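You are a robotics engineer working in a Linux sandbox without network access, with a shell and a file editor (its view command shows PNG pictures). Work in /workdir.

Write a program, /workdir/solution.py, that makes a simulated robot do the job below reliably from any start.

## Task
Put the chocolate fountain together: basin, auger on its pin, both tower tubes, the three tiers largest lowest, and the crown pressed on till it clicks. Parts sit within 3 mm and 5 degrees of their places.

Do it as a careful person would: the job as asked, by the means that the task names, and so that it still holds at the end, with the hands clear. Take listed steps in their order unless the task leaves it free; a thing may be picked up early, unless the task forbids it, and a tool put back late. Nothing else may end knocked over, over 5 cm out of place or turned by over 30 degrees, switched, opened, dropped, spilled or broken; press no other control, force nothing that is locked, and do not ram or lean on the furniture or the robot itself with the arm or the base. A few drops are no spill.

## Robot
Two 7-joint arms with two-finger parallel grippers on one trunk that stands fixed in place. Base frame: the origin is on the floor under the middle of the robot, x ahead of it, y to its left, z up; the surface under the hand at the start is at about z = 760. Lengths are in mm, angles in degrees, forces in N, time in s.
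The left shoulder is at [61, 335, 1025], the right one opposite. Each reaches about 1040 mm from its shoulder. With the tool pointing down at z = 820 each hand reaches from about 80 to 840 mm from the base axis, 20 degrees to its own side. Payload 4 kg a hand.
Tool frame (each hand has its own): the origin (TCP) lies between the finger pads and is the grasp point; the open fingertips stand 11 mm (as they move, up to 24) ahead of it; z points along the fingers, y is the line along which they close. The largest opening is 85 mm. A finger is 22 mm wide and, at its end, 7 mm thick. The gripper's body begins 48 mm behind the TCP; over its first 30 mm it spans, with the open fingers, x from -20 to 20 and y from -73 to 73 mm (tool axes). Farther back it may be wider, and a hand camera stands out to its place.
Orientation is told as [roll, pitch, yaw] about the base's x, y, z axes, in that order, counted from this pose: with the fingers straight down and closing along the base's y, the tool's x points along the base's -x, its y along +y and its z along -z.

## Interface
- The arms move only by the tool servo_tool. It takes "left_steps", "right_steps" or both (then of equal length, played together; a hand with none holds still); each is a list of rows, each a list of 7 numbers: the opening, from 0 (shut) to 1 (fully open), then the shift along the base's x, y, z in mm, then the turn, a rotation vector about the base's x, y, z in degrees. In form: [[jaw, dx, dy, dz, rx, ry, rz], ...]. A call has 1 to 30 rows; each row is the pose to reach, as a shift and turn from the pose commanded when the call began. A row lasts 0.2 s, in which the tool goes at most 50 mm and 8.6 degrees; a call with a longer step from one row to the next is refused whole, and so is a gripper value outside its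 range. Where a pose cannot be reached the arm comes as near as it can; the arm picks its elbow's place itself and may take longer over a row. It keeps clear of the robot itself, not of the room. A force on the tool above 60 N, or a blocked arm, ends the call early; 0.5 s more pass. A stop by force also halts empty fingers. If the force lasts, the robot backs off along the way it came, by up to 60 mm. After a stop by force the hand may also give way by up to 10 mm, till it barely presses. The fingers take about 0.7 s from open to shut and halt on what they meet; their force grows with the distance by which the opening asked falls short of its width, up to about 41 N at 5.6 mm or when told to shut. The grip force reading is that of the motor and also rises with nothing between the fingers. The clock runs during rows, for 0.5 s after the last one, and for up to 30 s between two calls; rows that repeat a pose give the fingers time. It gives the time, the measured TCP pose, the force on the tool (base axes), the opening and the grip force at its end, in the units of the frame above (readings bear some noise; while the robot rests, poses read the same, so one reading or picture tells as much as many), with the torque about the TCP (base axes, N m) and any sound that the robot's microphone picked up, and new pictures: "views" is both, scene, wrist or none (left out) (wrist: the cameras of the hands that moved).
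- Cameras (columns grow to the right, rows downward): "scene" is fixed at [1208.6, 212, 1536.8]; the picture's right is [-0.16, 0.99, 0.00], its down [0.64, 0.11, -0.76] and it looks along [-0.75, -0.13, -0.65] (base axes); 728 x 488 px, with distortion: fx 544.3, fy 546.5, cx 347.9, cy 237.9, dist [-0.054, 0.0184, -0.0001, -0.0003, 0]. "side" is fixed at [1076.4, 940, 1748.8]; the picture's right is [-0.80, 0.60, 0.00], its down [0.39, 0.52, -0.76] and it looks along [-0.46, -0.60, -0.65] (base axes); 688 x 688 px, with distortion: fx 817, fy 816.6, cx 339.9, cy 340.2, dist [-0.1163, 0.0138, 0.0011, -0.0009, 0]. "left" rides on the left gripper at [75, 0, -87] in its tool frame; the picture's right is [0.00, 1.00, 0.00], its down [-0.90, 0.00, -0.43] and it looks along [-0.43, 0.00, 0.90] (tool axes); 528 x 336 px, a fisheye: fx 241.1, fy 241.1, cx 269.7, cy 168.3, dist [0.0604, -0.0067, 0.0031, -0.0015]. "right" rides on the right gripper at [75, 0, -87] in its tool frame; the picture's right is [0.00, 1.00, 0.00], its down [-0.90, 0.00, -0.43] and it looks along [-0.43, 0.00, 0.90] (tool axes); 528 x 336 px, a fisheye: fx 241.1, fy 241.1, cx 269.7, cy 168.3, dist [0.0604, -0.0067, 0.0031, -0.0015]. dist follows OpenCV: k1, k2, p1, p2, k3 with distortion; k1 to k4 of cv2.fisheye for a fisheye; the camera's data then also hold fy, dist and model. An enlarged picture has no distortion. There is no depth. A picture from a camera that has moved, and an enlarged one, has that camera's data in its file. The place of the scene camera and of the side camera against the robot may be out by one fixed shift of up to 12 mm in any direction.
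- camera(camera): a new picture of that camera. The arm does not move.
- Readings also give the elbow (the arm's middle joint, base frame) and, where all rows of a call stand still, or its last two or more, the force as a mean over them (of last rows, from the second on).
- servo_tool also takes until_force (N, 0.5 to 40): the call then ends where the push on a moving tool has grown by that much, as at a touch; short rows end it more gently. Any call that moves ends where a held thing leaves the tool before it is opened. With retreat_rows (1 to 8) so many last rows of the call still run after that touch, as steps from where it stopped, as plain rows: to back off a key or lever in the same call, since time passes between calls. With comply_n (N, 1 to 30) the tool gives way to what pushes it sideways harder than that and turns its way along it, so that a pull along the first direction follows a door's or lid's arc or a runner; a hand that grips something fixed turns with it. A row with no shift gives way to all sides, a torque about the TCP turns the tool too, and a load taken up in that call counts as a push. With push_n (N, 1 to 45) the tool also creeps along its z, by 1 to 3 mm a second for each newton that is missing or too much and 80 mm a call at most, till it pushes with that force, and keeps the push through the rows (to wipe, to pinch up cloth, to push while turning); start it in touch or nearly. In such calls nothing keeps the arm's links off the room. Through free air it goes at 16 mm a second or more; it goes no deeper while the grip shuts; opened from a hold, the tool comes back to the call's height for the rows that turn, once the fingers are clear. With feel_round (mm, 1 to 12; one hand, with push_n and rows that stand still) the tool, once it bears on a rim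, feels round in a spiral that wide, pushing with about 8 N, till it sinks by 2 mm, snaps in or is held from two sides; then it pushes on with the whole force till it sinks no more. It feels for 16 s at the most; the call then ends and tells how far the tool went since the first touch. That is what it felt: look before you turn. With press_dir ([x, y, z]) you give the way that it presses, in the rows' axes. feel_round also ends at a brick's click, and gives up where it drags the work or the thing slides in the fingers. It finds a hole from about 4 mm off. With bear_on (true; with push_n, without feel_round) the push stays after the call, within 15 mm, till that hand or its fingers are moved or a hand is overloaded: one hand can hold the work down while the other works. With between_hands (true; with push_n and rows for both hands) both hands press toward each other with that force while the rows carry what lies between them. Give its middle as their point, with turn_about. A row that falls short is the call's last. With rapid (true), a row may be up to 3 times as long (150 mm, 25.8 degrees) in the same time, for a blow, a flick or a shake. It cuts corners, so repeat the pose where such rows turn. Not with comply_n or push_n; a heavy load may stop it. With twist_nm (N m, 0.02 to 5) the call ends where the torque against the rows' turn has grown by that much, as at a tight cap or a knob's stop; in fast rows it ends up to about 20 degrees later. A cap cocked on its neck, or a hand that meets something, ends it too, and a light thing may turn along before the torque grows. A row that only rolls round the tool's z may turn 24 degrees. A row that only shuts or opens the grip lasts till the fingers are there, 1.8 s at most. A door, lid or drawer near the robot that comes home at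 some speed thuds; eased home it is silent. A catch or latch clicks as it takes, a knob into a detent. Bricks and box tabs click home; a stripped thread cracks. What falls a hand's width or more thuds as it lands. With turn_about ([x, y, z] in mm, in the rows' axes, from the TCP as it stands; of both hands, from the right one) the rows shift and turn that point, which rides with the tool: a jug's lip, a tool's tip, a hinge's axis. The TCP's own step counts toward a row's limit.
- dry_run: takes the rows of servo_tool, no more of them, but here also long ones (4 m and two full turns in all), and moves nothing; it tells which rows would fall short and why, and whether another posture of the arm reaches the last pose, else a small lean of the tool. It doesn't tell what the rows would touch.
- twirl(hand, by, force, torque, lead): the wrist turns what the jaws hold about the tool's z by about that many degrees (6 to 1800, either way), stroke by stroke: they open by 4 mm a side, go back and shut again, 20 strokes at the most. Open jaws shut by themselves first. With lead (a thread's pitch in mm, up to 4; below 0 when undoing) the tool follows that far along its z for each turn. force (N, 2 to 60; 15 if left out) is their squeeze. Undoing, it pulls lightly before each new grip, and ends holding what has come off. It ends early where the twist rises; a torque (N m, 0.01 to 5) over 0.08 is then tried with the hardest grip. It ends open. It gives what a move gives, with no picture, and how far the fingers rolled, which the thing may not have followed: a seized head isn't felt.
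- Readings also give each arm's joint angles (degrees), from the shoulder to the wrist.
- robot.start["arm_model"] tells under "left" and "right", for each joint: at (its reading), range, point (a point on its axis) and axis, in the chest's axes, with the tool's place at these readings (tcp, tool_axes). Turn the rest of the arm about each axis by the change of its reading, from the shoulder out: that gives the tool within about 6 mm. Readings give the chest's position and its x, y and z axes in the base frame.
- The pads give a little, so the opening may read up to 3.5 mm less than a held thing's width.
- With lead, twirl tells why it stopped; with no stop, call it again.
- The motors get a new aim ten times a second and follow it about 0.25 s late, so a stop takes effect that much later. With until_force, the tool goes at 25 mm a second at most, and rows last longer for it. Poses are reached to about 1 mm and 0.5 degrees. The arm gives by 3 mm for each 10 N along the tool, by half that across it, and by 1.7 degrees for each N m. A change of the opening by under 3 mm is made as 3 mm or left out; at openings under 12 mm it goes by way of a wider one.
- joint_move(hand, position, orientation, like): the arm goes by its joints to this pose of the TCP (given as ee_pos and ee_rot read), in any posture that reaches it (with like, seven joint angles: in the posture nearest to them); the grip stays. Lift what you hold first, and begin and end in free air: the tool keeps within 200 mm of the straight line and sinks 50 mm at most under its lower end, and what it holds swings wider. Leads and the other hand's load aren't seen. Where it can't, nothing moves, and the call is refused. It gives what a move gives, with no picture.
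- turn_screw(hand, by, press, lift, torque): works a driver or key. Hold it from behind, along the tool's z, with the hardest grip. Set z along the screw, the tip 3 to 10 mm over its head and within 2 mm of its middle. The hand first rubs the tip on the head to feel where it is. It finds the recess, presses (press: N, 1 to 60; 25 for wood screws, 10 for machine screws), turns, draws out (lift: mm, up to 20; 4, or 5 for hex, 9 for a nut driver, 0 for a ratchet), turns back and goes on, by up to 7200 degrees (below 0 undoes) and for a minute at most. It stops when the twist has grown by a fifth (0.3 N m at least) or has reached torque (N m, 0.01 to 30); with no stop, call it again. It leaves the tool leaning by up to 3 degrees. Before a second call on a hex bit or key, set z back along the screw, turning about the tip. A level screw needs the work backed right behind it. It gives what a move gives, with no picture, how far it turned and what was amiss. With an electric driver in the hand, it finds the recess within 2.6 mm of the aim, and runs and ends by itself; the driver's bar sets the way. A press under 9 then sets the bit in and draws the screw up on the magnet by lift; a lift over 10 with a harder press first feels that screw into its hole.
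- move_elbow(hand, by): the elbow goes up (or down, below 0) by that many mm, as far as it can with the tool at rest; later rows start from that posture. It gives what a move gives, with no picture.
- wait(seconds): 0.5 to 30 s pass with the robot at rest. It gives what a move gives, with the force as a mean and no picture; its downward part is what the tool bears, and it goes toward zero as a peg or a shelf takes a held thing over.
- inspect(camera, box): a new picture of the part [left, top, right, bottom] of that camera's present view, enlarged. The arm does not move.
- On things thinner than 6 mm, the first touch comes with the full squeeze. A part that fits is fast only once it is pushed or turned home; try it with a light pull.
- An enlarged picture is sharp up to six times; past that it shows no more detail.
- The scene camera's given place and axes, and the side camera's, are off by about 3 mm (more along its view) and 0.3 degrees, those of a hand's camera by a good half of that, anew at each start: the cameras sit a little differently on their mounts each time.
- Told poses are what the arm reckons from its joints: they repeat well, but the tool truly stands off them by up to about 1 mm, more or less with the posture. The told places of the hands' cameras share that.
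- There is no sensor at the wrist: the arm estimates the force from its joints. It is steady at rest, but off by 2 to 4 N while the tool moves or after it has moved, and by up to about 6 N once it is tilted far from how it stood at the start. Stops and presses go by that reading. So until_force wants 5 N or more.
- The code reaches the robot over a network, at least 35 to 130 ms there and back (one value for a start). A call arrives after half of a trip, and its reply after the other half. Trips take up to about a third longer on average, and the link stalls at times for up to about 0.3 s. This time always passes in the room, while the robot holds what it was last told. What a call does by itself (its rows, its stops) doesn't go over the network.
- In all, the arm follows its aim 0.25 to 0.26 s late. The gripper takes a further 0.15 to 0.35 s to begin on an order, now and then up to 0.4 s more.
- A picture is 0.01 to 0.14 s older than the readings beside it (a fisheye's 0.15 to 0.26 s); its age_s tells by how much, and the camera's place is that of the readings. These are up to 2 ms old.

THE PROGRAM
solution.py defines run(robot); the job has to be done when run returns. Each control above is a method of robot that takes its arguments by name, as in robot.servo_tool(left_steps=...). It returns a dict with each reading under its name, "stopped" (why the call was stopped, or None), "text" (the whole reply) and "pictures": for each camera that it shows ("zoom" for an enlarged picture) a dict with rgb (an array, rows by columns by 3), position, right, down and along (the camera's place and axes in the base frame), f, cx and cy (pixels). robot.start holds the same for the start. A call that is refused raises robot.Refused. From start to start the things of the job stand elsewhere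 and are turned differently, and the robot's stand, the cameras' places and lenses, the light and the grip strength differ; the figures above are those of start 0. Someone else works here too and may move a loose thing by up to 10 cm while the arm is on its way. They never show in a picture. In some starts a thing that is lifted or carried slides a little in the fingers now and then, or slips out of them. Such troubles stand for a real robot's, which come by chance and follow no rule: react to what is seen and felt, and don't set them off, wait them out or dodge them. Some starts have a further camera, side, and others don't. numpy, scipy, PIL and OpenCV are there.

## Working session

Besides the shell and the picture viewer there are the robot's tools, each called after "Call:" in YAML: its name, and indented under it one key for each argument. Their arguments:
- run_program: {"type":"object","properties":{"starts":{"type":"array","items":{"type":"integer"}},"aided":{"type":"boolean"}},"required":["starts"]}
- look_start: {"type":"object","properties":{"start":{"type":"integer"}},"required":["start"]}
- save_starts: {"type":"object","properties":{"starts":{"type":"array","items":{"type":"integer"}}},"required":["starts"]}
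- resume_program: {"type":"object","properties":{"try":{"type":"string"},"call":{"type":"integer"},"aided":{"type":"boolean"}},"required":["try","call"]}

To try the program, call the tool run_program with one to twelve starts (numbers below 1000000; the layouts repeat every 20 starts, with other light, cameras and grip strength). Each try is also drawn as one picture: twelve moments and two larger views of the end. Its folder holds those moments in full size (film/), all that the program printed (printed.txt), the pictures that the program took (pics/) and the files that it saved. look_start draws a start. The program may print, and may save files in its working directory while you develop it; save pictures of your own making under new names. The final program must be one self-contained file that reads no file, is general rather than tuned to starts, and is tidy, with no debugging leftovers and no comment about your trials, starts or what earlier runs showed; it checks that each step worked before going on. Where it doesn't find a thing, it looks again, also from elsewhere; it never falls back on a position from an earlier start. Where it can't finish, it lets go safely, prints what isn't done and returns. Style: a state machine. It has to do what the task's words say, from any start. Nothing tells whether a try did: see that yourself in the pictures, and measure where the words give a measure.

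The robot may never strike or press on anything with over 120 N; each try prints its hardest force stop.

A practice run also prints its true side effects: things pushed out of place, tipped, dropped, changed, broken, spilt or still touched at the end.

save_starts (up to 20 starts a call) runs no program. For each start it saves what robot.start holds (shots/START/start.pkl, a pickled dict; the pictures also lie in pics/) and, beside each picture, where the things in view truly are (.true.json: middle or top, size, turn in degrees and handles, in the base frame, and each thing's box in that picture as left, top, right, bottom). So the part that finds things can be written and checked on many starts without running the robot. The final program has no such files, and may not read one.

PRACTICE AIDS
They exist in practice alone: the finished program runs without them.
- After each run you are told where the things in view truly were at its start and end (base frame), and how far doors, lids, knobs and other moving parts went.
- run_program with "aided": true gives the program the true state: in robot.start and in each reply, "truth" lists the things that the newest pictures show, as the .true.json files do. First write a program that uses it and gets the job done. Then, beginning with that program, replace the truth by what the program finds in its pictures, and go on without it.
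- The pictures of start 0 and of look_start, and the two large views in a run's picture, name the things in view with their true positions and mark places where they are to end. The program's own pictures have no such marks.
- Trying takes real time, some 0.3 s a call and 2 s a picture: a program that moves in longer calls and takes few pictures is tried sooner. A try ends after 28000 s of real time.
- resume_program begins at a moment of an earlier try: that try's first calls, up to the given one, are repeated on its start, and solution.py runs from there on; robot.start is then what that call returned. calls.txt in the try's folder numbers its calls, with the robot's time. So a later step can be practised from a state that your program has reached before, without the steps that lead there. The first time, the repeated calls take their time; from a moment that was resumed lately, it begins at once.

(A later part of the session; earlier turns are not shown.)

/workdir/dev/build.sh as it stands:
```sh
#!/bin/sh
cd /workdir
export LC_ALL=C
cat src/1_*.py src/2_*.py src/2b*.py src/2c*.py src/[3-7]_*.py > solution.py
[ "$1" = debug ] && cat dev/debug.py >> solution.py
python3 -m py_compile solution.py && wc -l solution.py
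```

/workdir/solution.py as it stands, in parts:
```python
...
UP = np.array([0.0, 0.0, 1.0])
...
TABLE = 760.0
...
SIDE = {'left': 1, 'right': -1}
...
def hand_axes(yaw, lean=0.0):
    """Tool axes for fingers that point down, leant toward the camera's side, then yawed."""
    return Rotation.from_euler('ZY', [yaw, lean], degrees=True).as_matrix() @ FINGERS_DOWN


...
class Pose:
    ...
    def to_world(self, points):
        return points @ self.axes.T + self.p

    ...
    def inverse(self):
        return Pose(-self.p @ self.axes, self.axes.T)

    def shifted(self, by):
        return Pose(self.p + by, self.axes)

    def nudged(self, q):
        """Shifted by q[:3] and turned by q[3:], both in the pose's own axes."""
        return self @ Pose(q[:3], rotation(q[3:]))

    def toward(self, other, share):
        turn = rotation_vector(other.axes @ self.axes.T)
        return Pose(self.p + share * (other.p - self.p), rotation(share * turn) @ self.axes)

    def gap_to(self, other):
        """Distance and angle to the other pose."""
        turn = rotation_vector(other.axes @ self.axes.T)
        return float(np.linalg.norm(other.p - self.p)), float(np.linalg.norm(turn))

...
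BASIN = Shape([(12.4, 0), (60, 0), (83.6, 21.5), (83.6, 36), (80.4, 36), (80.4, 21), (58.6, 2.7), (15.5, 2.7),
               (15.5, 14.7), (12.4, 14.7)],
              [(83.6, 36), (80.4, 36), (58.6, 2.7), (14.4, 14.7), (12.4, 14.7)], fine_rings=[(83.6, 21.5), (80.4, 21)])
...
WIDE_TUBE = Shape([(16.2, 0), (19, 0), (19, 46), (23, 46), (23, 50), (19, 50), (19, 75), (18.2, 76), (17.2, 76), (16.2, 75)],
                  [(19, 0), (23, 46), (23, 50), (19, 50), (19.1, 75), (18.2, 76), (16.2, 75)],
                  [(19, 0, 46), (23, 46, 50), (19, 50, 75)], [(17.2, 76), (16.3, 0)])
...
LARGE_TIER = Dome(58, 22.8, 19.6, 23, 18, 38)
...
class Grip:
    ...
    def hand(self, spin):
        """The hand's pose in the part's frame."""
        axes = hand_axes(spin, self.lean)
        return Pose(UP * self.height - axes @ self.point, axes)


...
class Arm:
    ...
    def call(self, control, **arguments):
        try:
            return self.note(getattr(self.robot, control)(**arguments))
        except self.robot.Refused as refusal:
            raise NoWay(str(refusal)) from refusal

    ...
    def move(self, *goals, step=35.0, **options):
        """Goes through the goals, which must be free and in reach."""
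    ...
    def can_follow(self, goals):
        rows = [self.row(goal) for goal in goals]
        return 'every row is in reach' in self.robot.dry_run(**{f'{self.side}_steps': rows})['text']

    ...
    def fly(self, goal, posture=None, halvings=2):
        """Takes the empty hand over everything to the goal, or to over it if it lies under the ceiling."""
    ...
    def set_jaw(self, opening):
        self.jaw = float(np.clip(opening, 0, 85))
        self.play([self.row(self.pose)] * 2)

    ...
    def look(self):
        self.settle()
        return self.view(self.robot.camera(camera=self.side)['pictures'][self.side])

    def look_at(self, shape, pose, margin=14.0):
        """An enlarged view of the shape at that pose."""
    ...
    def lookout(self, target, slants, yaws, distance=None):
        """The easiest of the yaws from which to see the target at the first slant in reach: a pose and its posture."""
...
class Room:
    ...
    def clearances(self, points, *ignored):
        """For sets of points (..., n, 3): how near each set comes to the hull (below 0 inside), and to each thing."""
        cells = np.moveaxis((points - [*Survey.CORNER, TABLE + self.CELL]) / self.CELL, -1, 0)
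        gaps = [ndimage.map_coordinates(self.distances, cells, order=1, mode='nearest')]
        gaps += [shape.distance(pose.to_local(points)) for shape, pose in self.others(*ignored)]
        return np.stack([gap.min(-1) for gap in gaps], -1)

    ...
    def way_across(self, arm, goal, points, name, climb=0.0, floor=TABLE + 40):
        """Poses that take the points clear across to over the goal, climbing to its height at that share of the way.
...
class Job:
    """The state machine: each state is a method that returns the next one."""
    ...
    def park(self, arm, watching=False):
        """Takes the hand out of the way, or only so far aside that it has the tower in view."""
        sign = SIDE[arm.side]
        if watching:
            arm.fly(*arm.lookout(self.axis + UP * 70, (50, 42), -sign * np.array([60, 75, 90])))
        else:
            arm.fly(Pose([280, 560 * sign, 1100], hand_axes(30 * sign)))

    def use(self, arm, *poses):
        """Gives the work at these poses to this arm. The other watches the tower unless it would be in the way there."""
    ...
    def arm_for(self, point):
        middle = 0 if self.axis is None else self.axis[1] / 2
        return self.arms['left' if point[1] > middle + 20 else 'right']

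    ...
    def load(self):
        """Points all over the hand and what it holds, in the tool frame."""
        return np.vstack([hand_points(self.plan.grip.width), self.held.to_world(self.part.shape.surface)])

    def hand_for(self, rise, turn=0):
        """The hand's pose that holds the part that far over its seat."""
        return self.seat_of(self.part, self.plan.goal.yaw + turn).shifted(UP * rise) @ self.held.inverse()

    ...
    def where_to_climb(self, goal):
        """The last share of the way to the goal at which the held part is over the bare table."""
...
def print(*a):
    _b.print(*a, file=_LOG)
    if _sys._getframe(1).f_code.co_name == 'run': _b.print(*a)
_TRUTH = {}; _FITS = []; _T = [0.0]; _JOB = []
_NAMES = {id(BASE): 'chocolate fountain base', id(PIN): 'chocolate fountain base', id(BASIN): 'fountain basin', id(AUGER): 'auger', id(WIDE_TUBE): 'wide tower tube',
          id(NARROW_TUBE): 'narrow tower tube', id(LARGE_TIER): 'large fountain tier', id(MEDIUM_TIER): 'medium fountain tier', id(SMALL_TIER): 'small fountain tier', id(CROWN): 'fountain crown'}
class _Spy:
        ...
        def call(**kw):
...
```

```bash
cd /workdir; cat > dev/drops.py <<'E'


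# ---- practice: let parts go in mid-air and record how they lie
def _pack(v): return dict(pic=dict(v.picture, rgb=cv2.imencode('.jpg', v.picture['rgb'], [1, 96])[1]), camera=(v.camera.p, v.camera.axes), hand=(v.hand.p, v.hand.axes), opening=v.in_the_way[0][1])
def _until(job, state, stop):
    while state and not stop(state): state = state()
    return state
def _drop(job, rng):
    arm = job.arm
    arm.move(arm.pose.shifted(UP * 20), step=8)
    rise = (206 if job.part.seat > 70 or job.part.shape is WIDE_TUBE else 84) + 25 - job.part.seat
    goal = job.hand_for(rise)
    way = [arm.pose] + job.room.way_across(arm, goal, job.load(), job.part.name, job.where_to_climb(goal))
    print('   way', [w.p.round() for w in way])
    L = np.cumsum([0] + [a.gap_to(b)[0] for a, b in zip(way, way[1:])]); s = rng.uniform(0.15, 0.93) * L[-1]
    k = np.searchsorted(L, s)
    at = way[k - 1].toward(way[k], (s - L[k - 1]) / (L[k] - L[k - 1]))
    arm.move(*way[1:k], at, step=30)
    mid = Pose((arm.pose @ job.held).to_world(UP * job.part.shape.height / 2))
    for _ in range(10):
        a = rng.uniform(0, 2 * np.pi); tilt = rng.uniform(10, 45)
        pose = mid.nudged([0, 0, 0, tilt * np.cos(a), tilt * np.sin(a), 0]) @ mid.inverse() @ arm.pose
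        pts = pose.to_world(job.load())
        if pts[:, 2].min() > TABLE + 10 and job.room.clearances(pts, job.part.name).min() > 8 and arm.can_follow([pose]): arm.move(pose); break
    else: tilt = 0
    arm.set_jaw(85); job.held = None
    arm.call('wait', seconds=3); arm.rise()
    return mid.p, tilt
def run(robot):
    spy = _Spy(robot); _JOB.append(spy); job = Job(spy)
    seed = int(abs(robot.start['left_ee_pos'][0] * 10 + robot.start['pictures']['left']['rgb'].sum())); rng = np.random.default_rng(seed)
    n = int(rng.choice([1, 1, 1, 3, 5])); print('BUILD', n); out = dict(drops={}, looks={})
    try:
        _until(job, job.survey, lambda s: len(job.built) == n)
    except Trouble as t: print('trouble', t); return
    for part in list(job.todo):
        job.todo.remove(part); job.todo.insert(0, part)
        try:
            _until(job, job.approach, lambda s: s in (job.carry, job.survey))
            if job.held is None: continue
            out['drops'][part.name] = _drop(job, rng)
        except Trouble as t:
            print('trouble', part.name, t)
            job.arm.set_jaw(85); job.held = None; job.arm.rise(); out['drops'][part.name] = (job.arm.pose.p, -1)
        job.park(job.arm); spy.camera(camera='scene')
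        t = _TRUTH[_NAMES[id(part.shape)]]
        job.room.things[part.name] = (part.shape, Pose(np.array(t['centre']) - UP * part.shape.height / 2))
        print('DROP', part.name, (out['drops'].get(part.name, (job.axis, 0))[0] - job.axis).round(), round(out['drops'].get(part.name, (0, 0))[1]), '->', (t['centre'] - job.axis).round(), t['tilt'])
    job.arm, views = None, []
    for side, arm in job.arms.items():
        job.use(arm).set_jaw(85)
        for x, y, yaw, lean in ((350, 450, 30, 0), (350, 150, 10, 0), (560, 170, 10, -15), (560, 450, 30, -15), (660, 310, 20, -20), (560, 450, 180, 0), (560, 150, 180, 0)):
            arm.fly(Pose([x - 35, (y + 50) * SIDE[side], 1085], hand_axes(yaw * SIDE[side], lean))); views.append(_pack(arm.look()))
    for part in job.todo:
        t = _TRUTH[_NAMES[id(part.shape)]]
        _b.print(part.name, (out['drops'].get(part.name, (job.axis, 0))[0] - job.axis).round(), '->', (t['centre'] - job.axis).round(), t['tilt'])
        if t['centre'][2] < 750 or (t['tilt'] < 3 and t['foot_top_z'][0] < 762): continue
        middle = np.array([*(t['centre'][:2] + rng.normal(0, 6, 2)), TABLE + 20]); looks = []
        for yaw in (0, 120, 240):
            try:
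                arm = job.arm_for(middle); pose, posture = arm.lookout(middle, (25, 35, 50), yaw + np.array([-30, 0, 30]))
                job.use(arm, pose).fly(pose, posture)
                looks.append(_pack(arm.look_at(BASIN if part.shape.slender else LARGE_TIER, Pose(middle - UP * 18), 15)))
            except Trouble as e: print('look', e)
        out['looks'][part.name] = (middle, looks)
    out.update(views=views, truth=dict(_TRUTH), axis=job.axis, built=[p.name for p in job.built], start={k: v for k, v in robot.start.items() if k != 'truth'})
    _pickle.dump(out, open('drops.pkl', 'wb'))
E
sh dev/build.sh debug; cat dev/drops.py >> solution.py; python3 -m py_compile solution.py
```

```text
1601 solution.py
```

Call:
run_program:
  starts: [1,2,3,5,8,9,12,15,16,17]
  aided: true

```text
start 1: the program ran to its end; ended at 872 s after 390 calls; force stops 0; side effects: cf lower on the floor; cf middle on the floor; cf crown on the floor; cf lower was dropped, not set down; cf large was dropped, not set down; cf upper was dropped, not set down; picture: runs/020_start1/film.png
truly, at the start (base frame, mm): fountain basin middle [505.0, 246.0, 778.0], turned 161.0 degrees; auger middle [558.0, -128.0, 842.0], turned -86.0 degrees; wide tower tube middle [540.0, -230.0, 810.0], turned 61.0 degrees; large fountain tier middle [476.0, 472.0, 779.0], turned -66.0 degrees; narrow tower tube middle [595.0, -323.0, 804.0], turned -159.0 degrees; medium fountain tier middle [454.0, -127.0, 780.0], turned -89.0 degrees; small fountain tier middle [437.0, -251.0, 777.0], turned 144.0 degrees; fountain crown middle [463.0, -429.0, 771.0], turned 31.0 degrees; drying stand middle [562.0, -188.0, 773.0], turned -86.0 degrees; spray bottle trigger middle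 [728.0, -408.0, 985.0], turned to -0.0 degrees (shut 0.0, open 20.0); chocolate fountain base middle [505.0, 20.0, 802.0], turned -90.0 degrees; spray bottle middle [710.0, -440.0, 895.0], turned -120.0 degrees; clear tape roll middle [710.0, -200.0, 772.0], turned 110.0 degrees; turntable plate middle [762.0, 170.0, 871.0], turned to -0.0 degrees (shut 0.0, open 360.0); brown tape roll middle [695.0, -70.0, 772.0], turned 110.0 degrees; cake turntable middle [762.0, 170.0, 807.0], turned 90.0 degrees
truly, at the end (base frame, mm): fountain basin middle [505.0, 20.0, 828.0], turned 132.0 degrees; auger middle [447.0, -194.0, 771.0], turned 106.0 degrees; wide tower tube middle [419.0, 57.0, 22.0], turned -100.0 degrees; large fountain tier middle [489.0, 206.0, 779.0], turned -69.0 degrees; narrow tower tube middle [475.0, -394.0, 777.0], turned 63.0 degrees; medium fountain tier middle [281.0, -145.0, 20.0], turned -9.0 degrees; small fountain tier middle [436.0, -259.0, 777.0], turned 152.0 degrees; fountain crown middle [-47.0, -648.0, 11.0], turned -170.0 degrees; drying stand middle [562.0, -188.0, 773.0], turned -86.0 degrees; spray bottle trigger middle [728.0, -408.0, 985.0], turned to -0.0 degrees (shut 0.0, open 20.0); chocolate fountain base middle [505.0, 20.0, 802.0], turned -90.0 degrees; brown tape roll middle [695.0, -70.0, 772.0], turned 110.0 degrees; clear tape roll middle [710.0, -200.0, 772.0], turned 110.0 degrees; turntable plate middle [762.0, 170.0, 871.0], turned to -0.0 degrees (shut 0.0, open 360.0); spray bottle middle [710.0, -440.0, 895.0], turned -120.0 degrees; tape hub middle [715.0, 435.0, 781.0], turned 120.0 degrees
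truly, parts that move: spray bottle trigger turns from 0 (shut) to 20 (open) degrees: -0 at the start, -0 to -0 on the way, -0 at the end; turntable plate turns from 0 (shut) to 360 (open) degrees: -0 at the start, -0 to -0 on the way, -0 at the end
BUILD 1
DROP auger [  47. -132.  180.] 20 -> [ -26. -229.   16.] 95
DROP wide tube [ 13. -91. 268.] 16 -> [  -8. -125.   22.] 85
DROP narrow tube [  59. -224.  274.] 31 -> [ -31. -414.   18.] 93
DROP large tier [-12. 181. 230.] 11 -> [-17. 186.  19.] 0
DROP medium tier [ -56. -148.  184.] 34 -> [-225. -165. -740.] 0
trouble small tier it is no longer where it was
DROP small tier [ -68. -272.  311.] -1 -> [ -70. -279.   17.] 0
DROP crown [ -48. -453.  231.] 17 -> [-553. -668. -749.] 180
crown [ -48. -453.  231.] -> [-553. -668. -749.] 180
small tier [ -68. -272.  311.] -> [ -70. -279.   17.] 0
medium tier [ -56. -148.  184.] -> [-225. -165. -740.] 0
large tier [-12. 181. 230.] -> [-17. 186.  19.] 0
narrow tube [  59. -224.  274.] -> [ -31. -414.   17.] 93
wide tube [ 13. -91. 268.] -> [ -87.   37. -738.] 85
auger [  47. -132.  180.] -> [ -59. -214.   11.] 90

start 2: the program ran to its end; ended at 879 s after 421 calls; force stops 0; side effects: cf upper on the floor; picture: runs/020_start2/film.png
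truly, at the start (base frame, mm): fountain basin middle [419.0, 262.0, 778.0], turned 159.0 degrees; auger middle [474.0, -67.0, 842.0], turned -91.0 degrees; wide tower tube middle [500.0, -261.0, 798.0], turned -2.0 degrees; large fountain tier middle [397.0, 539.0, 779.0], turned -17.0 degrees; narrow tower tube middle [338.0, -282.0, 804.0], turned -12.0 degrees; medium fountain tier middle [345.0, -90.0, 780.0], turned -90.0 degrees; small fountain tier middle [342.0, -201.0, 777.0], turned -83.0 degrees; fountain crown middle [440.0, -381.0, 771.0], turned 169.0 degrees; spray bottle trigger middle [628.0, -358.0, 985.0], turned to -0.0 degrees (shut 0.0, open 20.0); chocolate fountain base middle [405.0, 70.0, 802.0], turned -90.0 degrees; turntable plate middle [662.0, 220.0, 871.0], turned to -0.0 degrees (shut 0.0, open 360.0); spray bottle middle [610.0, -390.0, 895.0], turned -120.0 degrees; brown tape roll middle [595.0, -20.0, 772.0], turned 110.0 degrees; cake turntable middle [662.0, 220.0, 807.0], turned 90.0 degrees; drying stand middle [473.0, -127.0, 773.0], turned -91.0 degrees; clear tape roll middle [610.0, -150.0, 772.0], turned 110.0 degrees
truly, at the end (base frame, mm): 
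truly, parts that move: spray bottle trigger turns from 0 (shut) to 20 (open) degrees: -0 at the start, -0 to -0 on the way, -0 at the end; turntable plate turns from 0 (shut) to 360 (open) degrees: -0 at the start, -0 to -0 on the way, -0 at the end
BUILD 3
DROP narrow tube [ -44. -232.  275.] 34 -> [ -83. -145. -742.] 93
DROP large tier [ -1.  71. 249.] 40 -> [ 37. 314.  19.] 180
DROP medium tier [ -57. -149.  133.] 40 -> [ -62. -163.   20.] 0
trouble small tier it is no longer where it was
DROP small tier [ -63. -271.  312.] -1 -> [ -66. -313.   17.] 0
DROP crown [  28. -360.  170.] 39 -> [  29. -362.  169.] 39
crown [  28. -360.  170.] -> [  29. -362.  169.] 39
small tier [ -63. -271.  312.] -> [ -66. -313.   17.] 0
medium tier [ -57. -149.  133.] -> [ -62. -163.   20.] 0
large tier [ -1.  71. 249.] -> [ 37. 314.  19.] 180
narrow tube [ -44. -232.  275.] -> [ -83. -145. -742.] 93

start 3: the program ran to its end; ended at 867 s after 392 calls; force stops 0; side effects: none; picture: runs/020_start3/film.png
truly, at the start (base frame, mm): fountain basin middle [477.0, 244.0, 778.0], turned -107.0 degrees; auger middle [505.0, -121.0, 842.0], turned -80.0 degrees; wide tower tube middle [516.0, -294.0, 798.0], turned -87.0 degrees; large fountain tier middle [428.0, 538.0, 779.0], turned -147.0 degrees; narrow tower tube middle [457.0, -409.0, 804.0], turned 149.0 degrees; medium fountain tier middle [390.0, -131.0, 780.0], turned 81.0 degrees; small fountain tier middle [411.0, -257.0, 777.0], turned -93.0 degrees; fountain crown middle [374.0, -390.0, 771.0], turned 14.0 degrees; spray bottle trigger middle [678.0, -408.0, 985.0], turned to -0.0 degrees (shut 0.0, open 20.0); turntable plate middle [712.0, 170.0, 871.0], turned to -0.0 degrees (shut 0.0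, open 360.0); chocolate fountain base middle [455.0, 20.0, 802.0], turned -90.0 degrees; spray bottle middle [660.0, -440.0, 895.0], turned -120.0 degrees; drying stand middle [515.0, -180.0, 773.0], turned -80.0 degrees; brown tape roll middle [645.0, -70.0, 772.0], turned 110.0 degrees; cake turntable middle [712.0, 170.0, 807.0], turned 90.0 degrees; clear tape roll middle [660.0, -200.0, 772.0], turned 110.0 degrees
truly, at the end (base frame, mm): fountain basin middle [455.0, 20.0, 828.0], turned -151.0 degrees; auger middle [433.0, -175.0, 776.0], turned 118.0 degrees; wide tower tube middle [724.0, -340.0, 782.0], turned 48.0 degrees; large fountain tier middle [450.0, 235.0, 779.0], turned 153.0 degrees; narrow tower tube middle [620.0, -350.0, 778.0], turned 151.0 degrees; medium fountain tier middle [406.0, -116.0, 780.0], turned 64.0 degrees; small fountain tier middle [399.0, -254.0, 777.0], turned -92.0 degrees; fountain crown middle [579.0, -15.0, 771.0], turned -115.0 degrees; drying stand middle [516.0, -178.0, 773.0], turned -81.0 degrees; spray bottle trigger middle [679.0, -408.0, 985.0], turned to -0.0 degrees (shut 0.0, open 20.0); chocolate fountain base middle [455.0, 20.0, 802.0], turned -90.0 degrees; brown tape roll middle [645.0, -70.0, 772.0], turned 110.0 degrees; clear tape roll middle [660.0, -200.0, 772.0], turned 110.0 degrees; turntable plate middle [712.0, 170.0, 871.0], turned to -0.0 degrees (shut 0.0, open 360.0); spray bottle middle [660.0, -440.0, 895.0], turned -120.0 degrees; tape hub middle [665.0, 435.0, 781.0], turned 120.0 degrees
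truly, parts that move: spray bottle trigger turns from 0 (shut) to 20 (open) degrees: -0 at the start, -0 to -0 on the way, -0 at the end; turntable plate turns from 0 (shut) to 360 (open) degrees: -0 at the start, -0 to -0 on the way, -0 at the end
BUILD 1
DROP auger [  49. -141.  150.] 38 -> [ -24. -189.   16.] 96
DROP wide tube [  62. -315.  269.] 14 -> [ 260. -371.   22.] 85
DROP narrow tube [   1. -287.  275.] 42 -> [ 165. -370.   18.] 93
DROP large tier [-12. 221.  68.] 22 -> [ -5. 215.  19.] 0
DROP medium tier [ -58. -136.  251.] 26 -> [ -47. -136.   20.] 0
trouble small tier it is no longer where it was
DROP small tier [ -45. -277.  311.] -1 -> [ -56. -274.   17.] 0
DROP crown [ -22. -111.  241.] 31 -> [124. -35.  11.] 0
crown [ -22. -111.  241.] -> [124. -35.  11.] 0
small tier [ -45. -277.  311.] -> [ -56. -274.   17.] 0
medium tier [ -58. -136.  251.] -> [ -49. -136.   20.] 0
large tier [-12. 221.  68.] -> [ -5. 215.  19.] 0
narrow tube [   1. -287.  275.] -> [ 165. -370.   18.] 93
wide tube [  62. -315.  269.] -> [ 269. -360.   22.] 85
look the right hand cannot get a view of it
look the right hand cannot get a view of it
auger [  49. -141.  150.] -> [ -22. -195.   16.] 96

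start 5: the program ran to its end; ended at 826 s after 428 calls; force stops 0; side effects: cf middle on the floor; picture: runs/020_start5/film.png
truly, at the start (base frame, mm): fountain basin middle [368.0, 248.0, 778.0], turned -65.0 degrees; auger middle [474.0, -147.0, 842.0], turned -89.0 degrees; wide tower tube middle [506.0, -348.0, 798.0], turned -60.0 degrees; large fountain tier middle [434.0, 459.0, 779.0], turned 169.0 degrees; narrow tower tube middle [381.0, -257.0, 804.0], turned -52.0 degrees; medium fountain tier middle [310.0, -158.0, 780.0], turned -163.0 degrees; small fountain tier middle [383.0, -439.0, 777.0], turned 88.0 degrees; fountain crown middle [358.0, -342.0, 771.0], turned -91.0 degrees; spray bottle trigger middle [628.0, -408.0, 985.0], turned to -0.0 degrees (shut 0.0, open 20.0); turntable plate middle [662.0, 170.0, 871.0], turned to -0.0 degrees (shut 0.0, open 360.0); chocolate fountain base middle [405.0, 20.0, 802.0], turned -90.0 degrees; spray bottle middle [610.0, -440.0, 895.0], turned -120.0 degrees; cake turntable middle [662.0, 170.0, 807.0], turned 90.0 degrees; brown tape roll middle [595.0, -70.0, 772.0], turned 110.0 degrees; large purple rag middle [765.0, -90.0, 773.0], its own corners [[800.0, 77.0, 778.0], [667.0, -104.0, 760.0], [752.0, -241.0, 766.0], [836.0, -86.0, 766.0]], 32% lying open; clear tape roll middle [610.0, -200.0, 772.0], turned 110.0 degrees
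truly, at the end (base frame, mm): fountain basin middle [405.0, 20.0, 828.0], turned -50.0 degrees; auger middle [404.0, 20.0, 896.0], turned -91.0 degrees; wide tower tube middle [405.0, 21.0, 851.0], turned -16.0 degrees; large fountain tier middle [405.0, 21.0, 866.0], turned 153.0 degrees; narrow tower tube middle [405.0, 21.0, 919.0], turned -51.0 degrees; medium fountain tier middle [961.0, -327.0, 27.0], turned 105.0 degrees; small fountain tier middle [367.0, -297.0, 777.0], turned 142.0 degrees; fountain crown middle [353.0, -353.0, 771.0], turned -87.0 degrees; spray bottle trigger middle [628.0, -408.0, 985.0], turned to -0.0 degrees (shut 0.0, open 20.0); drying stand middle [475.0, -207.0, 773.0], turned -89.0 degrees; clear tape roll middle [610.0, -200.0, 772.0], turned 110.0 degrees; spray bottle middle [610.0, -440.0, 895.0], turned -120.0 degrees; brown tape roll middle [595.0, -70.0, 772.0], turned 110.0 degrees; turntable plate middle [662.0, 170.0, 871.0], turned to -0.0 degrees (shut 0.0, open 360.0); chocolate fountain base middle [405.0, 20.0, 802.0], turned -90.0 degrees; large purple rag middle [765.0, -90.0, 773.0], its own corners [[800.0, 77.0, 778.0], [667.0, -104.0, 760.0], [752.0, -241.0, 766.0], [836.0, -86.0, 766.0]], 32% lying open
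truly, parts that move: spray bottle trigger turns from 0 (shut) to 20 (open) degrees: -0 at the start, -0 to -0 on the way, -0 at the end; turntable plate turns from 0 (shut) to 360 (open) degrees: -0 at the start, -0 to -0 on the way, -0 at the end
BUILD 5
DROP medium tier [-39. -73. 250.] 40 -> [ 556. -347. -733.] 123
DROP small tier [ -15. -295.  249.] 41 -> [ -38. -317.   17.] 0
trouble crown it is no longer where it was
DROP crown [ -47. -362.  311.] -1 -> [ -52. -373.   11.] 0
crown [ -47. -362.  311.] -> [ -52. -373.   11.] 0
small tier [ -15. -295.  249.] -> [ -38. -317.   17.] 0
medium tier [-39. -73. 250.] -> [ 556. -347. -733.] 123

start 8: the program ran to its end; ended at 899 s after 442 calls; force stops 0; side effects: cf middle on the floor; cf crown is still touched; picture: runs/020_start8/film.png
truly, at the start (base frame, mm): fountain basin middle [361.0, 305.0, 778.0], turned -12.0 degrees; auger middle [416.0, -72.0, 842.0], turned -95.0 degrees; wide tower tube middle [411.0, -132.0, 810.0], turned -95.0 degrees; large fountain tier middle [320.0, 512.0, 779.0], turned 64.0 degrees; narrow tower tube middle [268.0, -380.0, 804.0], turned 70.0 degrees; medium fountain tier middle [299.0, -95.0, 780.0], turned -93.0 degrees; small fountain tier middle [305.0, -195.0, 777.0], turned -90.0 degrees; fountain crown middle [381.0, -331.0, 771.0], turned 91.0 degrees; spray bottle trigger middle [578.0, -358.0, 985.0], turned to -0.0 degrees (shut 0.0, open 20.0); turntable plate middle [612.0, 220.0, 871.0], turned to -0.0 degrees (shut 0.0, open 360.0); spray bottle middle [560.0, -390.0, 895.0], turned -120.0 degrees; cake turntable middle [612.0, 220.0, 807.0], turned 90.0 degrees; brown tape roll middle [545.0, -20.0, 772.0], turned 110.0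 degrees; chocolate fountain base middle [355.0, 70.0, 802.0], turned -90.0 degrees; clear tape roll middle [560.0, -150.0, 772.0], turned 110.0 degrees; drying stand middle [411.0, -132.0, 773.0], turned -95.0 degrees
truly, at the end (base frame, mm): fountain basin middle [355.0, 70.0, 828.0], turned -58.0 degrees; auger middle [355.0, 71.0, 896.0], turned -91.0 degrees; wide tower tube middle [355.0, 70.0, 851.0], turned -64.0 degrees; large fountain tier middle [355.0, 70.0, 866.0], turned 49.0 degrees; narrow tower tube middle [355.0, 70.0, 919.0], turned 55.0 degrees; medium fountain tier middle [-32.0, -349.0, 20.0], turned -81.0 degrees; small fountain tier middle [309.0, -200.0, 777.0], turned -88.0 degrees; fountain crown middle [132.0, -236.0, 751.0], turned 29.0 degrees; drying stand middle [411.0, -132.0, 773.0], turned -95.0 degrees; turntable plate middle [612.0, 220.0, 871.0], turned to -0.0 degrees (shut 0.0, open 360.0); spray bottle trigger middle [578.0, -358.0, 985.0], turned to -0.0 degrees (shut 0.0, open 20.0); chocolate fountain base middle [355.0, 70.0, 802.0], turned -90.0 degrees; tape hub middle [565.0, 485.0, 781.0], turned 120.0 degrees; cake turntable middle [612.0, 220.0, 807.0], turned 90.0 degrees
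truly, parts that move: spray bottle trigger turns from 0 (shut) to 20 (open) degrees: -0 at the start, -0 to -0 on the way, -0 at the end; turntable plate turns from 0 (shut) to 360 (open) degrees: -0 at the start, -0 to -0 on the way, -0 at the end
BUILD 5
DROP medium tier [-20. -61. 251.] 15 -> [-387. -419. -740.] 0
trouble small tier it is no longer where it was
DROP small tier [ -49. -266.  312.] -1 -> [ -47. -272.   17.] 0
DROP crown [  21. -294.  242.] 28 -> [-223. -306.   -9.] 180
crown [  21. -294.  242.] -> [-223. -306.   -9.] 180
small tier [ -49. -266.  312.] -> [ -46. -270.   17.] 0
medium tier [-20. -61. 251.] -> [-387. -419. -740.] 0

start 9: the program ran to its end; ended at 944 s after 435 calls; force stops 0; side effects: cf large was dropped, not set down; cf upper was dropped, not set down; cf lower was dropped, not set down; picture: runs/020_start9/film.png
truly, at the start (base frame, mm): fountain basin middle [481.0, 186.0, 778.0], turned -157.0 degrees; auger middle [520.0, -180.0, 842.0], turned -90.0 degrees; wide tower tube middle [520.0, -240.0, 810.0], turned -90.0 degrees; large fountain tier middle [434.0, 479.0, 779.0], turned 13.0 degrees; narrow tower tube middle [580.0, -361.0, 804.0], turned -33.0 degrees; medium fountain tier middle [411.0, -183.0, 780.0], turned 86.0 degrees; small fountain tier middle [393.0, -328.0, 777.0], turned -104.0 degrees; fountain crown middle [424.0, -485.0, 771.0], turned 107.0 degrees; spray bottle trigger middle [679.0, -458.0, 985.0], turned to -0.0 degrees (shut 0.0, open 20.0); chocolate fountain base middle [455.0, -30.0, 802.0], turned -90.0 degrees; turntable plate middle [712.0, 120.0, 871.0], turned to -0.0 degrees (shut 0.0, open 360.0); spray bottle middle [660.0, -490.0, 895.0], turned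 -120.0 degrees; cake turntable middle [712.0, 120.0, 807.0], turned 90.0 degrees; brown tape roll middle [645.0, -120.0, 772.0], turned 110.0 degrees; drying stand middle [520.0, -240.0, 773.0], turned -90.0 degrees; clear tape roll middle [660.0, -250.0, 772.0], turned 110.0 degrees
truly, at the end (base frame, mm): fountain basin middle [455.0, -30.0, 828.0], turned 173.0 degrees; auger middle [401.0, -105.0, 771.0], turned 84.0 degrees; wide tower tube middle [502.0, -116.0, 782.0], turned -57.0 degrees; large fountain tier middle [454.0, 229.0, 779.0], turned 97.0 degrees; narrow tower tube middle [518.0, -151.0, 787.0], turned 126.0 degrees; medium fountain tier middle [428.0, -163.0, 787.0], turned 72.0 degrees; small fountain tier middle [392.0, -249.0, 777.0], turned -136.0 degrees; fountain crown middle [390.0, -531.0, 771.0], turned 106.0 degrees; chocolate fountain base middle [455.0, -30.0, 802.0], turned -90.0 degrees; brown tape roll middle [645.0, -120.0, 772.0], turned 110.0 degrees; turntable plate middle [712.0, 120.0, 871.0], turned to -0.0 degrees (shut 0.0, open 360.0); drying stand middle [520.0, -240.0, 773.0], turned -90.0 degrees; clear tape roll middle [660.0, -250.0, 772.0], turned 110.0 degrees; cake turntable middle [712.0, 120.0, 807.0], turned 90.0 degrees; tape hub middle [665.0, 385.0, 781.0], turned 120.0 degrees; large purple rag middle [815.0, -140.0, 773.0], its own corners [[850.0, 27.0, 778.0], [717.0, -154.0, 760.0], [802.0, -291.0, 766.0], [886.0, -136.0, 766.0]], 32% lying open
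truly, parts that move: spray bottle trigger turns from 0 (shut) to 20 (open) degrees: -0 at the start, -0 to -0 on the way, -0 at the end; turntable plate turns from 0 (shut) to 360 (open) degrees: -0 at the start, -0 to -0 on the way, -0 at the end
BUILD 1
DROP auger [  55. -128.  178.] 39 -> [-31. -92.  11.] 90
DROP wide tube [  32. -104.  269.] 29 -> [ 49. -96.  23.] 85
DROP narrow tube [  67. -178.  274.] 34 -> [  61. -124.   28.] 91
DROP large tier [ -5. 101. 249.] 18 -> [ -1. 259.  19.] 180
DROP medium tier [ -34. -119.  251.] 42 -> [ -27. -133.   27.] 123
DROP small tier [ -49. -238.   85.] 15 -> [ -63. -219.   17.] 0
trouble crown it is no longer where it was
DROP crown [ -32. -454.  311.] -1 -> [ -65. -501.   11.] 0
crown [ -32. -454.  311.] -> [ -65. -501.   11.] 0
small tier [ -49. -238.   85.] -> [ -63. -219.   17.] 0
medium tier [ -34. -119.  251.] -> [ -27. -133.   27.] 123
large tier [ -5. 101. 249.] -> [ -1. 259.  19.] 180
narrow tube [  67. -178.  274.] -> [  63. -121.   27.] 90
wide tube [  32. -104.  269.] -> [ 47. -86.  22.] 85
auger [  55. -128.  178.] -> [-54. -75.  11.] 90

start 12: the program ran to its end; ended at 909 s after 414 calls; force stops 0; side effects: cf middle on the floor; picture: runs/020_start12/film.png
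truly, at the start (base frame, mm): fountain basin middle [476.0, 295.0, 778.0], turned -4.0 degrees; auger middle [578.0, -73.0, 842.0], turned -94.0 degrees; wide tower tube middle [574.0, -133.0, 810.0], turned -94.0 degrees; large fountain tier middle [548.0, 499.0, 779.0], turned 28.0 degrees; narrow tower tube middle [518.0, -270.0, 804.0], turned 138.0 degrees; medium fountain tier middle [476.0, -72.0, 780.0], turned -90.0 degrees; small fountain tier middle [438.0, -184.0, 777.0], turned -70.0 degrees; fountain crown middle [416.0, -367.0, 771.0], turned -83.0 degrees; chocolate fountain base middle [505.0, 70.0, 802.0], turned -90.0 degrees; spray bottle trigger middle [728.0, -358.0, 985.0], turned to -0.0 degrees (shut 0.0, open 20.0); turntable plate middle [762.0, 220.0, 871.0], turned to -0.0 degrees (shut 0.0, open 360.0); drying stand middle [574.0, -133.0, 773.0], turned -94.0 degrees; brown tape roll middle [695.0, -20.0, 772.0], turned 110.0 degrees; cake turntable middle [762.0, 220.0, 807.0], turned 90.0 degrees; spray bottle middle [710.0, -390.0, 895.0], turned -120.0 degrees
truly, at the end (base frame, mm): fountain basin middle [505.0, 70.0, 828.0], turned -47.0 degrees; auger middle [507.0, -126.0, 771.0], turned -26.0 degrees; wide tower tube middle [619.0, -197.0, 787.0], turned 73.0 degrees; large fountain tier middle [522.0, 304.0, 779.0], turned 21.0 degrees; narrow tower tube middle [606.0, -256.0, 778.0], turned 91.0 degrees; medium fountain tier middle [-34.0, -745.0, 27.0], turned -11.0 degrees; small fountain tier middle [432.0, -193.0, 777.0], turned -71.0 degrees; fountain crown middle [410.0, -106.0, 771.0], turned -143.0 degrees; chocolate fountain base middle [505.0, 70.0, 802.0], turned -90.0 degrees; drying stand middle [574.0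, -133.0, 773.0], turned -94.0 degrees; brown tape roll middle [695.0, -20.0, 772.0], turned 110.0 degrees; clear tape roll middle [713.0, -150.0, 772.0], turned 111.0 degrees; spray bottle trigger middle [728.0, -358.0, 985.0], turned to -0.0 degrees (shut 0.0, open 20.0); turntable plate middle [762.0, 220.0, 871.0], turned to -0.0 degrees (shut 0.0, open 360.0); tape hub middle [715.0, 485.0, 781.0], turned 120.0 degrees; large purple rag middle [865.0, -40.0, 773.0], its own corners [[900.0, 126.0, 778.0], [767.0, -55.0, 760.0], [852.0, -191.0, 766.0], [936.0, -36.0, 766.0]], 32% lying open
truly, parts that move: spray bottle trigger turns from 0 (shut) to 20 (open) degrees: -0 at the start, -0 to -0 on the way, -0 at the end; turntable plate turns from 0 (shut) to 360 (open) degrees: -0 at the start, -0 to -0 on the way, -0 at the end
BUILD 1
DROP auger [  74. -144.  156.] 42 -> [  -8. -184.   14.] 93
DROP wide tube [  69. -203.  203.] 15 -> [ 114. -267.   27.] 102
DROP narrow tube [  13. -335.  275.] 45 -> [ 101. -326.   18.] 93
DROP large tier [ 23. 239.  60.] 10 -> [ 17. 234.  19.] 0
DROP medium tier [-22. -97. 252.] 22 -> [-539. -815. -733.] 123
trouble small tier it is no longer where it was
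DROP small tier [ -68. -254.  312.] -1 -> [ -73. -263.   17.] 0
DROP crown [ -48. -237.  241.] 21 -> [ -95. -176.   11.] 180
crown [ -48. -237.  241.] -> [ -95. -176.   11.] 180
small tier [ -68. -254.  312.] -> [ -73. -263.   17.] 0
medium tier [-22. -97. 252.] -> [-539. -815. -733.] 123
large tier [ 23. 239.  60.] -> [ 17. 234.  19.] 0
narrow tube [  13. -335.  275.] -> [ 101. -326.   18.] 93
wide tube [  69. -203.  203.] -> [ 114. -267.   27.] 102
auger [  74. -144.  156.] -> [   2. -196.   11.] 90

start 15: the program ran to its end; ended at 464 s after 231 calls; force stops 0; side effects: none; picture: runs/020_start15/film.png
truly, at the start (base frame, mm): fountain basin middle [462.0, 241.0, 778.0], turned 1.0 degrees; auger middle [478.0, -98.0, 842.0], turned -96.0 degrees; wide tower tube middle [475.0, -312.0, 798.0], turned -157.0 degrees; large fountain tier middle [426.0, 446.0, 779.0], turned -105.0 degrees; narrow tower tube middle [567.0, -225.0, 777.0], turned 79.0 degrees; medium fountain tier middle [353.0, -83.0, 780.0], turned -90.0 degrees; small fountain tier middle [356.0, -248.0, 777.0], turned -76.0 degrees; fountain crown middle [379.0, -387.0, 771.0], turned 137.0 degrees; spray bottle trigger middle [628.0, -358.0, 985.0], turned to -0.0 degrees (shut 0.0, open 20.0); chocolate fountain base middle [405.0, 70.0, 802.0], turned -90.0 degrees; spray bottle middle [610.0, -390.0, 895.0], turned -120.0 degrees; turntable plate middle [662.0, 220.0, 871.0], turned to -0.0 degrees (shut 0.0, open 360.0); brown tape roll middle [595.0, -20.0, 772.0], turned 110.0 degrees; drying stand middle [472.0, -158.0, 773.0], turned -96.0 degrees; cake turntable middle [662.0, 220.0, 807.0], turned 90.0 degrees; clear tape roll middle [610.0, -150.0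, 772.0], turned 110.0 degrees
truly, at the end (base frame, mm): fountain basin middle [405.0, 70.0, 828.0], turned -13.0 degrees; auger middle [405.0, 70.0, 896.0], turned -91.0 degrees; wide tower tube middle [553.0, -327.0, 786.0], turned -78.0 degrees; large fountain tier middle [426.0, 446.0, 779.0], turned -105.0 degrees; narrow tower tube middle [567.0, -225.0, 777.0], turned 79.0 degrees; medium fountain tier middle [353.0, -83.0, 780.0], turned -90.0 degrees; small fountain tier middle [356.0, -248.0, 777.0], turned -76.0 degrees; fountain crown middle [379.0, -387.0, 771.0], turned 137.0 degrees; spray bottle trigger middle [628.0, -358.0, 985.0], turned to -0.0 degrees (shut 0.0, open 20.0); spray bottle middle [610.0, -390.0, 895.0], turned -120.0 degrees; drying stand middle [472.0, -158.0, 773.0], turned -96.0 degrees; clear tape roll middle [610.0, -150.0, 772.0], turned 110.0 degrees; sponge middle [750.0, -300.0, 776.0]; turntable plate middle [662.0, 220.0, 871.0], turned to -0.0 degrees (shut 0.0, open 360.0); brown tape roll middle [595.0, -20.0, 772.0], turned 110.0 degrees; tape hub middle [615.0, 485.0, 781.0], turned 120.0 degrees
truly, parts that move: spray bottle trigger turns from 0 (shut) to 20 (open) degrees: -0 at the start, -0 to -0 on the way, -0 at the end; turntable plate turns from 0 (shut) to 360 (open) degrees: -0 at the start, -0 to -0 on the way, -0 at the end
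BUILD 5
trouble stopped in row 5 (right hand): the held thing left the tool; the commanded pose is now the measured one

start 16: the program ran to its end; ended at 873 s after 423 calls; force stops 0; side effects: none; picture: runs/020_start16/film.png
truly, at the start (base frame, mm): fountain basin middle [511.0, 278.0, 778.0], turned 163.0 degrees; auger middle [577.0, -90.0, 842.0], turned -91.0 degrees; wide tower tube middle [626.0, -286.0, 782.0], turned 26.0 degrees; large fountain tier middle [499.0, 510.0, 779.0], turned -71.0 degrees; narrow tower tube middle [424.0, -347.0, 804.0], turned -23.0 degrees; medium fountain tier middle [445.0, -85.0, 780.0], turned -98.0 degrees; small fountain tier middle [439.0, -229.0, 777.0], turned -100.0 degrees; fountain crown middle [536.0, -383.0, 771.0], turned 90.0 degrees; spray bottle trigger middle [728.0, -358.0, 985.0], turned to -0.0 degrees (shut 0.0, open 20.0); drying stand middle [575.0, -150.0, 773.0], turned -91.0 degrees; spray bottle middle [710.0, -390.0, 895.0], turned -120.0 degrees; chocolate fountain base middle [505.0, 70.0, 802.0], turned -90.0 degrees; clear tape roll middle [710.0, -150.0, 772.0], turned 110.0 degrees; turntable plate middle [762.0, 220.0, 871.0], turned to -0.0 degrees (shut 0.0, open 360.0); brown tape roll middle [695.0, -20.0, 772.0], turned 110.0 degrees
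truly, at the end (base frame, mm): fountain basin middle [505.0, 70.0, 828.0], turned 134.0 degrees; auger middle [505.0, 70.0, 896.0], turned -89.0 degrees; wide tower tube middle [505.0, 70.0, 851.0], turned 44.0 degrees; large fountain tier middle [489.0, 400.0, 779.0], turned -77.0 degrees; narrow tower tube middle [531.0, -96.0, 778.0], turned -11.0 degrees; medium fountain tier middle [433.0, -258.0, 797.0], turned -124.0 degrees; small fountain tier middle [438.0, -230.0, 777.0], turned -101.0 degrees; fountain crown middle [482.0, -146.0, 771.0], turned 112.0 degrees; chocolate fountain base middle [505.0, 70.0, 802.0], turned -90.0 degrees; brown tape roll middle [695.0, -20.0, 772.0], turned 110.0 degrees; drying stand middle [576.0, -150.0, 773.0], turned -92.0 degrees; turntable plate middle [762.0, 220.0, 871.0], turned to -0.0 degrees (shut 0.0, open 360.0); clear tape roll middle [710.0, -150.0, 772.0], turned 110.0 degrees; tape hub middle [715.0, 485.0, 781.0], turned 120.0 degrees; cake turntable middle [762.0, 220.0, 807.0], turned 90.0 degrees; spray bottle trigger middle [728.0, -358.0, 985.0], turned to -0.0 degrees (shut 0.0, open 20.0)
truly, parts that move: spray bottle trigger turns from 0 (shut) to 20 (open) degrees: -0 at the start, -0 to -0 on the way, -0 at the end; turntable plate turns from 0 (shut) to 360 (open) degrees: -0 at the start, -0 to -0 on the way, -0 at the end
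BUILD 3
DROP narrow tube [ -53. -270.  274.] 12 -> [  26. -167.   18.] 93
DROP large tier [ -6. 337.  59.] 28 -> [-16. 329.  19.] 0
DROP medium tier [ -40. -102.  252.] 20 -> [ -72. -329.   37.] 23
trouble small tier it is no longer where it was
DROP small tier [ -66. -300.  311.] -1 -> [ -67. -301.   17.] 0
DROP crown [  25. -363.  213.] 20 -> [ -23. -217.   11.] 0
crown [  25. -363.  213.] -> [ -23. -217.   11.] 0
small tier [ -66. -300.  311.] -> [ -67. -301.   17.] 0
medium tier [ -40. -102.  252.] -> [ -72. -329.   37.] 23
large tier [ -6. 337.  59.] -> [-16. 329.  19.] 0
narrow tube [ -53. -270.  274.] -> [  26. -167.   18.] 93

start 17: the program ran to its end; ended at 848 s after 378 calls; force stops 0; side effects: cf upper on the floor; picture: runs/020_start17/film.png
truly, at the start (base frame, mm): fountain basin middle [482.0, 335.0, 778.0], turned -127.0 degrees; auger middle [504.0, -54.0, 842.0], turned -83.0 degrees; wide tower tube middle [358.0, -319.0, 798.0], turned -169.0 degrees; large fountain tier middle [462.0, 600.0, 779.0], turned 107.0 degrees; narrow tower tube middle [352.0, -141.0, 804.0], turned -154.0 degrees; medium fountain tier middle [373.0, -36.0, 780.0], turned 59.0 degrees; small fountain tier middle [357.0, -224.0, 777.0], turned -173.0 degrees; fountain crown middle [506.0, -293.0, 771.0], turned -147.0 degrees; spray bottle trigger middle [678.0, -308.0, 985.0], turned to -0.0 degrees (shut 0.0, open 20.0); chocolate fountain base middle [455.0, 120.0, 802.0], turned -90.0 degrees; turntable plate middle [712.0, 270.0, 871.0], turned to -0.0 degrees (shut 0.0, open 360.0); spray bottle middle [660.0, -340.0, 895.0], turned -120.0 degrees; brown tape roll middle [645.0, 30.0, 772.0], turned 110.0 degrees; cake turntable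 middle [712.0, 270.0, 807.0], turned 90.0 degrees; drying stand middle [511.0, -114.0, 773.0], turned -83.0 degrees; clear tape roll middle [660.0, -100.0, 772.0], turned 110.0 degrees
truly, at the end (base frame, mm): fountain basin middle [455.0, 120.0, 828.0], turned -172.0 degrees; auger middle [415.0, -206.0, 771.0], turned -118.0 degrees; wide tower tube middle [59.0, -199.0, 68.0], turned 97.0 degrees; large fountain tier middle [422.0, 515.0, 779.0], turned 109.0 degrees; narrow tower tube middle [708.0, -426.0, 18.0], turned -156.0 degrees; medium fountain tier middle [380.0, -30.0, 780.0], turned 55.0 degrees; small fountain tier middle [339.0, -215.0, 777.0], turned -89.0 degrees; fountain crown middle [457.0, -124.0, 771.0], turned -35.0 degrees; spray bottle trigger middle [678.0, -308.0, 985.0], turned to -0.0 degrees (shut 0.0, open 20.0); drying stand middle [511.0, -114.0, 773.0], turned -83.0 degrees; spray bottle middle [660.0, -340.0, 895.0], turned -120.0 degrees; clear tape roll middle [660.0, -100.0, 772.0], turned 110.0 degrees; turntable plate middle [712.0, 270.0, 871.0], turned to -0.0 degrees (shut 0.0, open 360.0); brown tape roll middle [645.0, 30.0, 772.0], turned 110.0 degrees; chocolate fountain base middle [455.0, 120.0, 802.0], turned -90.0 degrees; tape hub middle [665.0, 535.0, 781.0], turned 120.0 degrees
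truly, parts that move: spray bottle trigger turns from 0 (shut) to 20 (open) degrees: -0 at the start, -0 to -0 on the way, -0 at the end; turntable plate turns from 0 (shut) to 360 (open) degrees: -0 at the start, -0 to -0 on the way, -0 at the end
BUILD 1
DROP auger [  44. -153.  178.] 25 -> [ -15. -289.   17.] 83
DROP wide tube [ -60. -279.  268.] 40 -> [-396. -319. -692.] 85
trouble narrow tube it is no longer where it was
DROP narrow tube [-102. -262.  312.] -1 -> [ 253. -546. -742.] 93
trouble large tier it is no longer where it was
DROP large tier [  2. 486. 316.] -1 -> [-33. 395.  19.] 0
DROP medium tier [ -72. -140.   97.] 40 -> [ -75. -150.   20.] 0
DROP small tier [ -88. -309.  168.] 19 -> [-116. -335.   17.] 0
DROP crown [  21. -167.  242.] 17 -> [   2. -244.   11.] 0
crown [  21. -167.  242.] -> [   2. -244.   11.] 0
small tier [ -88. -309.  168.] -> [-116. -335.   17.] 0
medium tier [ -72. -140.   97.] -> [ -75. -150.   20.] 0
large tier [  2. 486. 316.] -> [-33. 395.  19.] 0
narrow tube [-102. -262.  312.] -> [ 253. -546. -742.] 93
wide tube [ -60. -279.  268.] -> [-396. -319. -692.] 85
auger [  44. -153.  178.] -> [ -40. -326.   11.] 90
```

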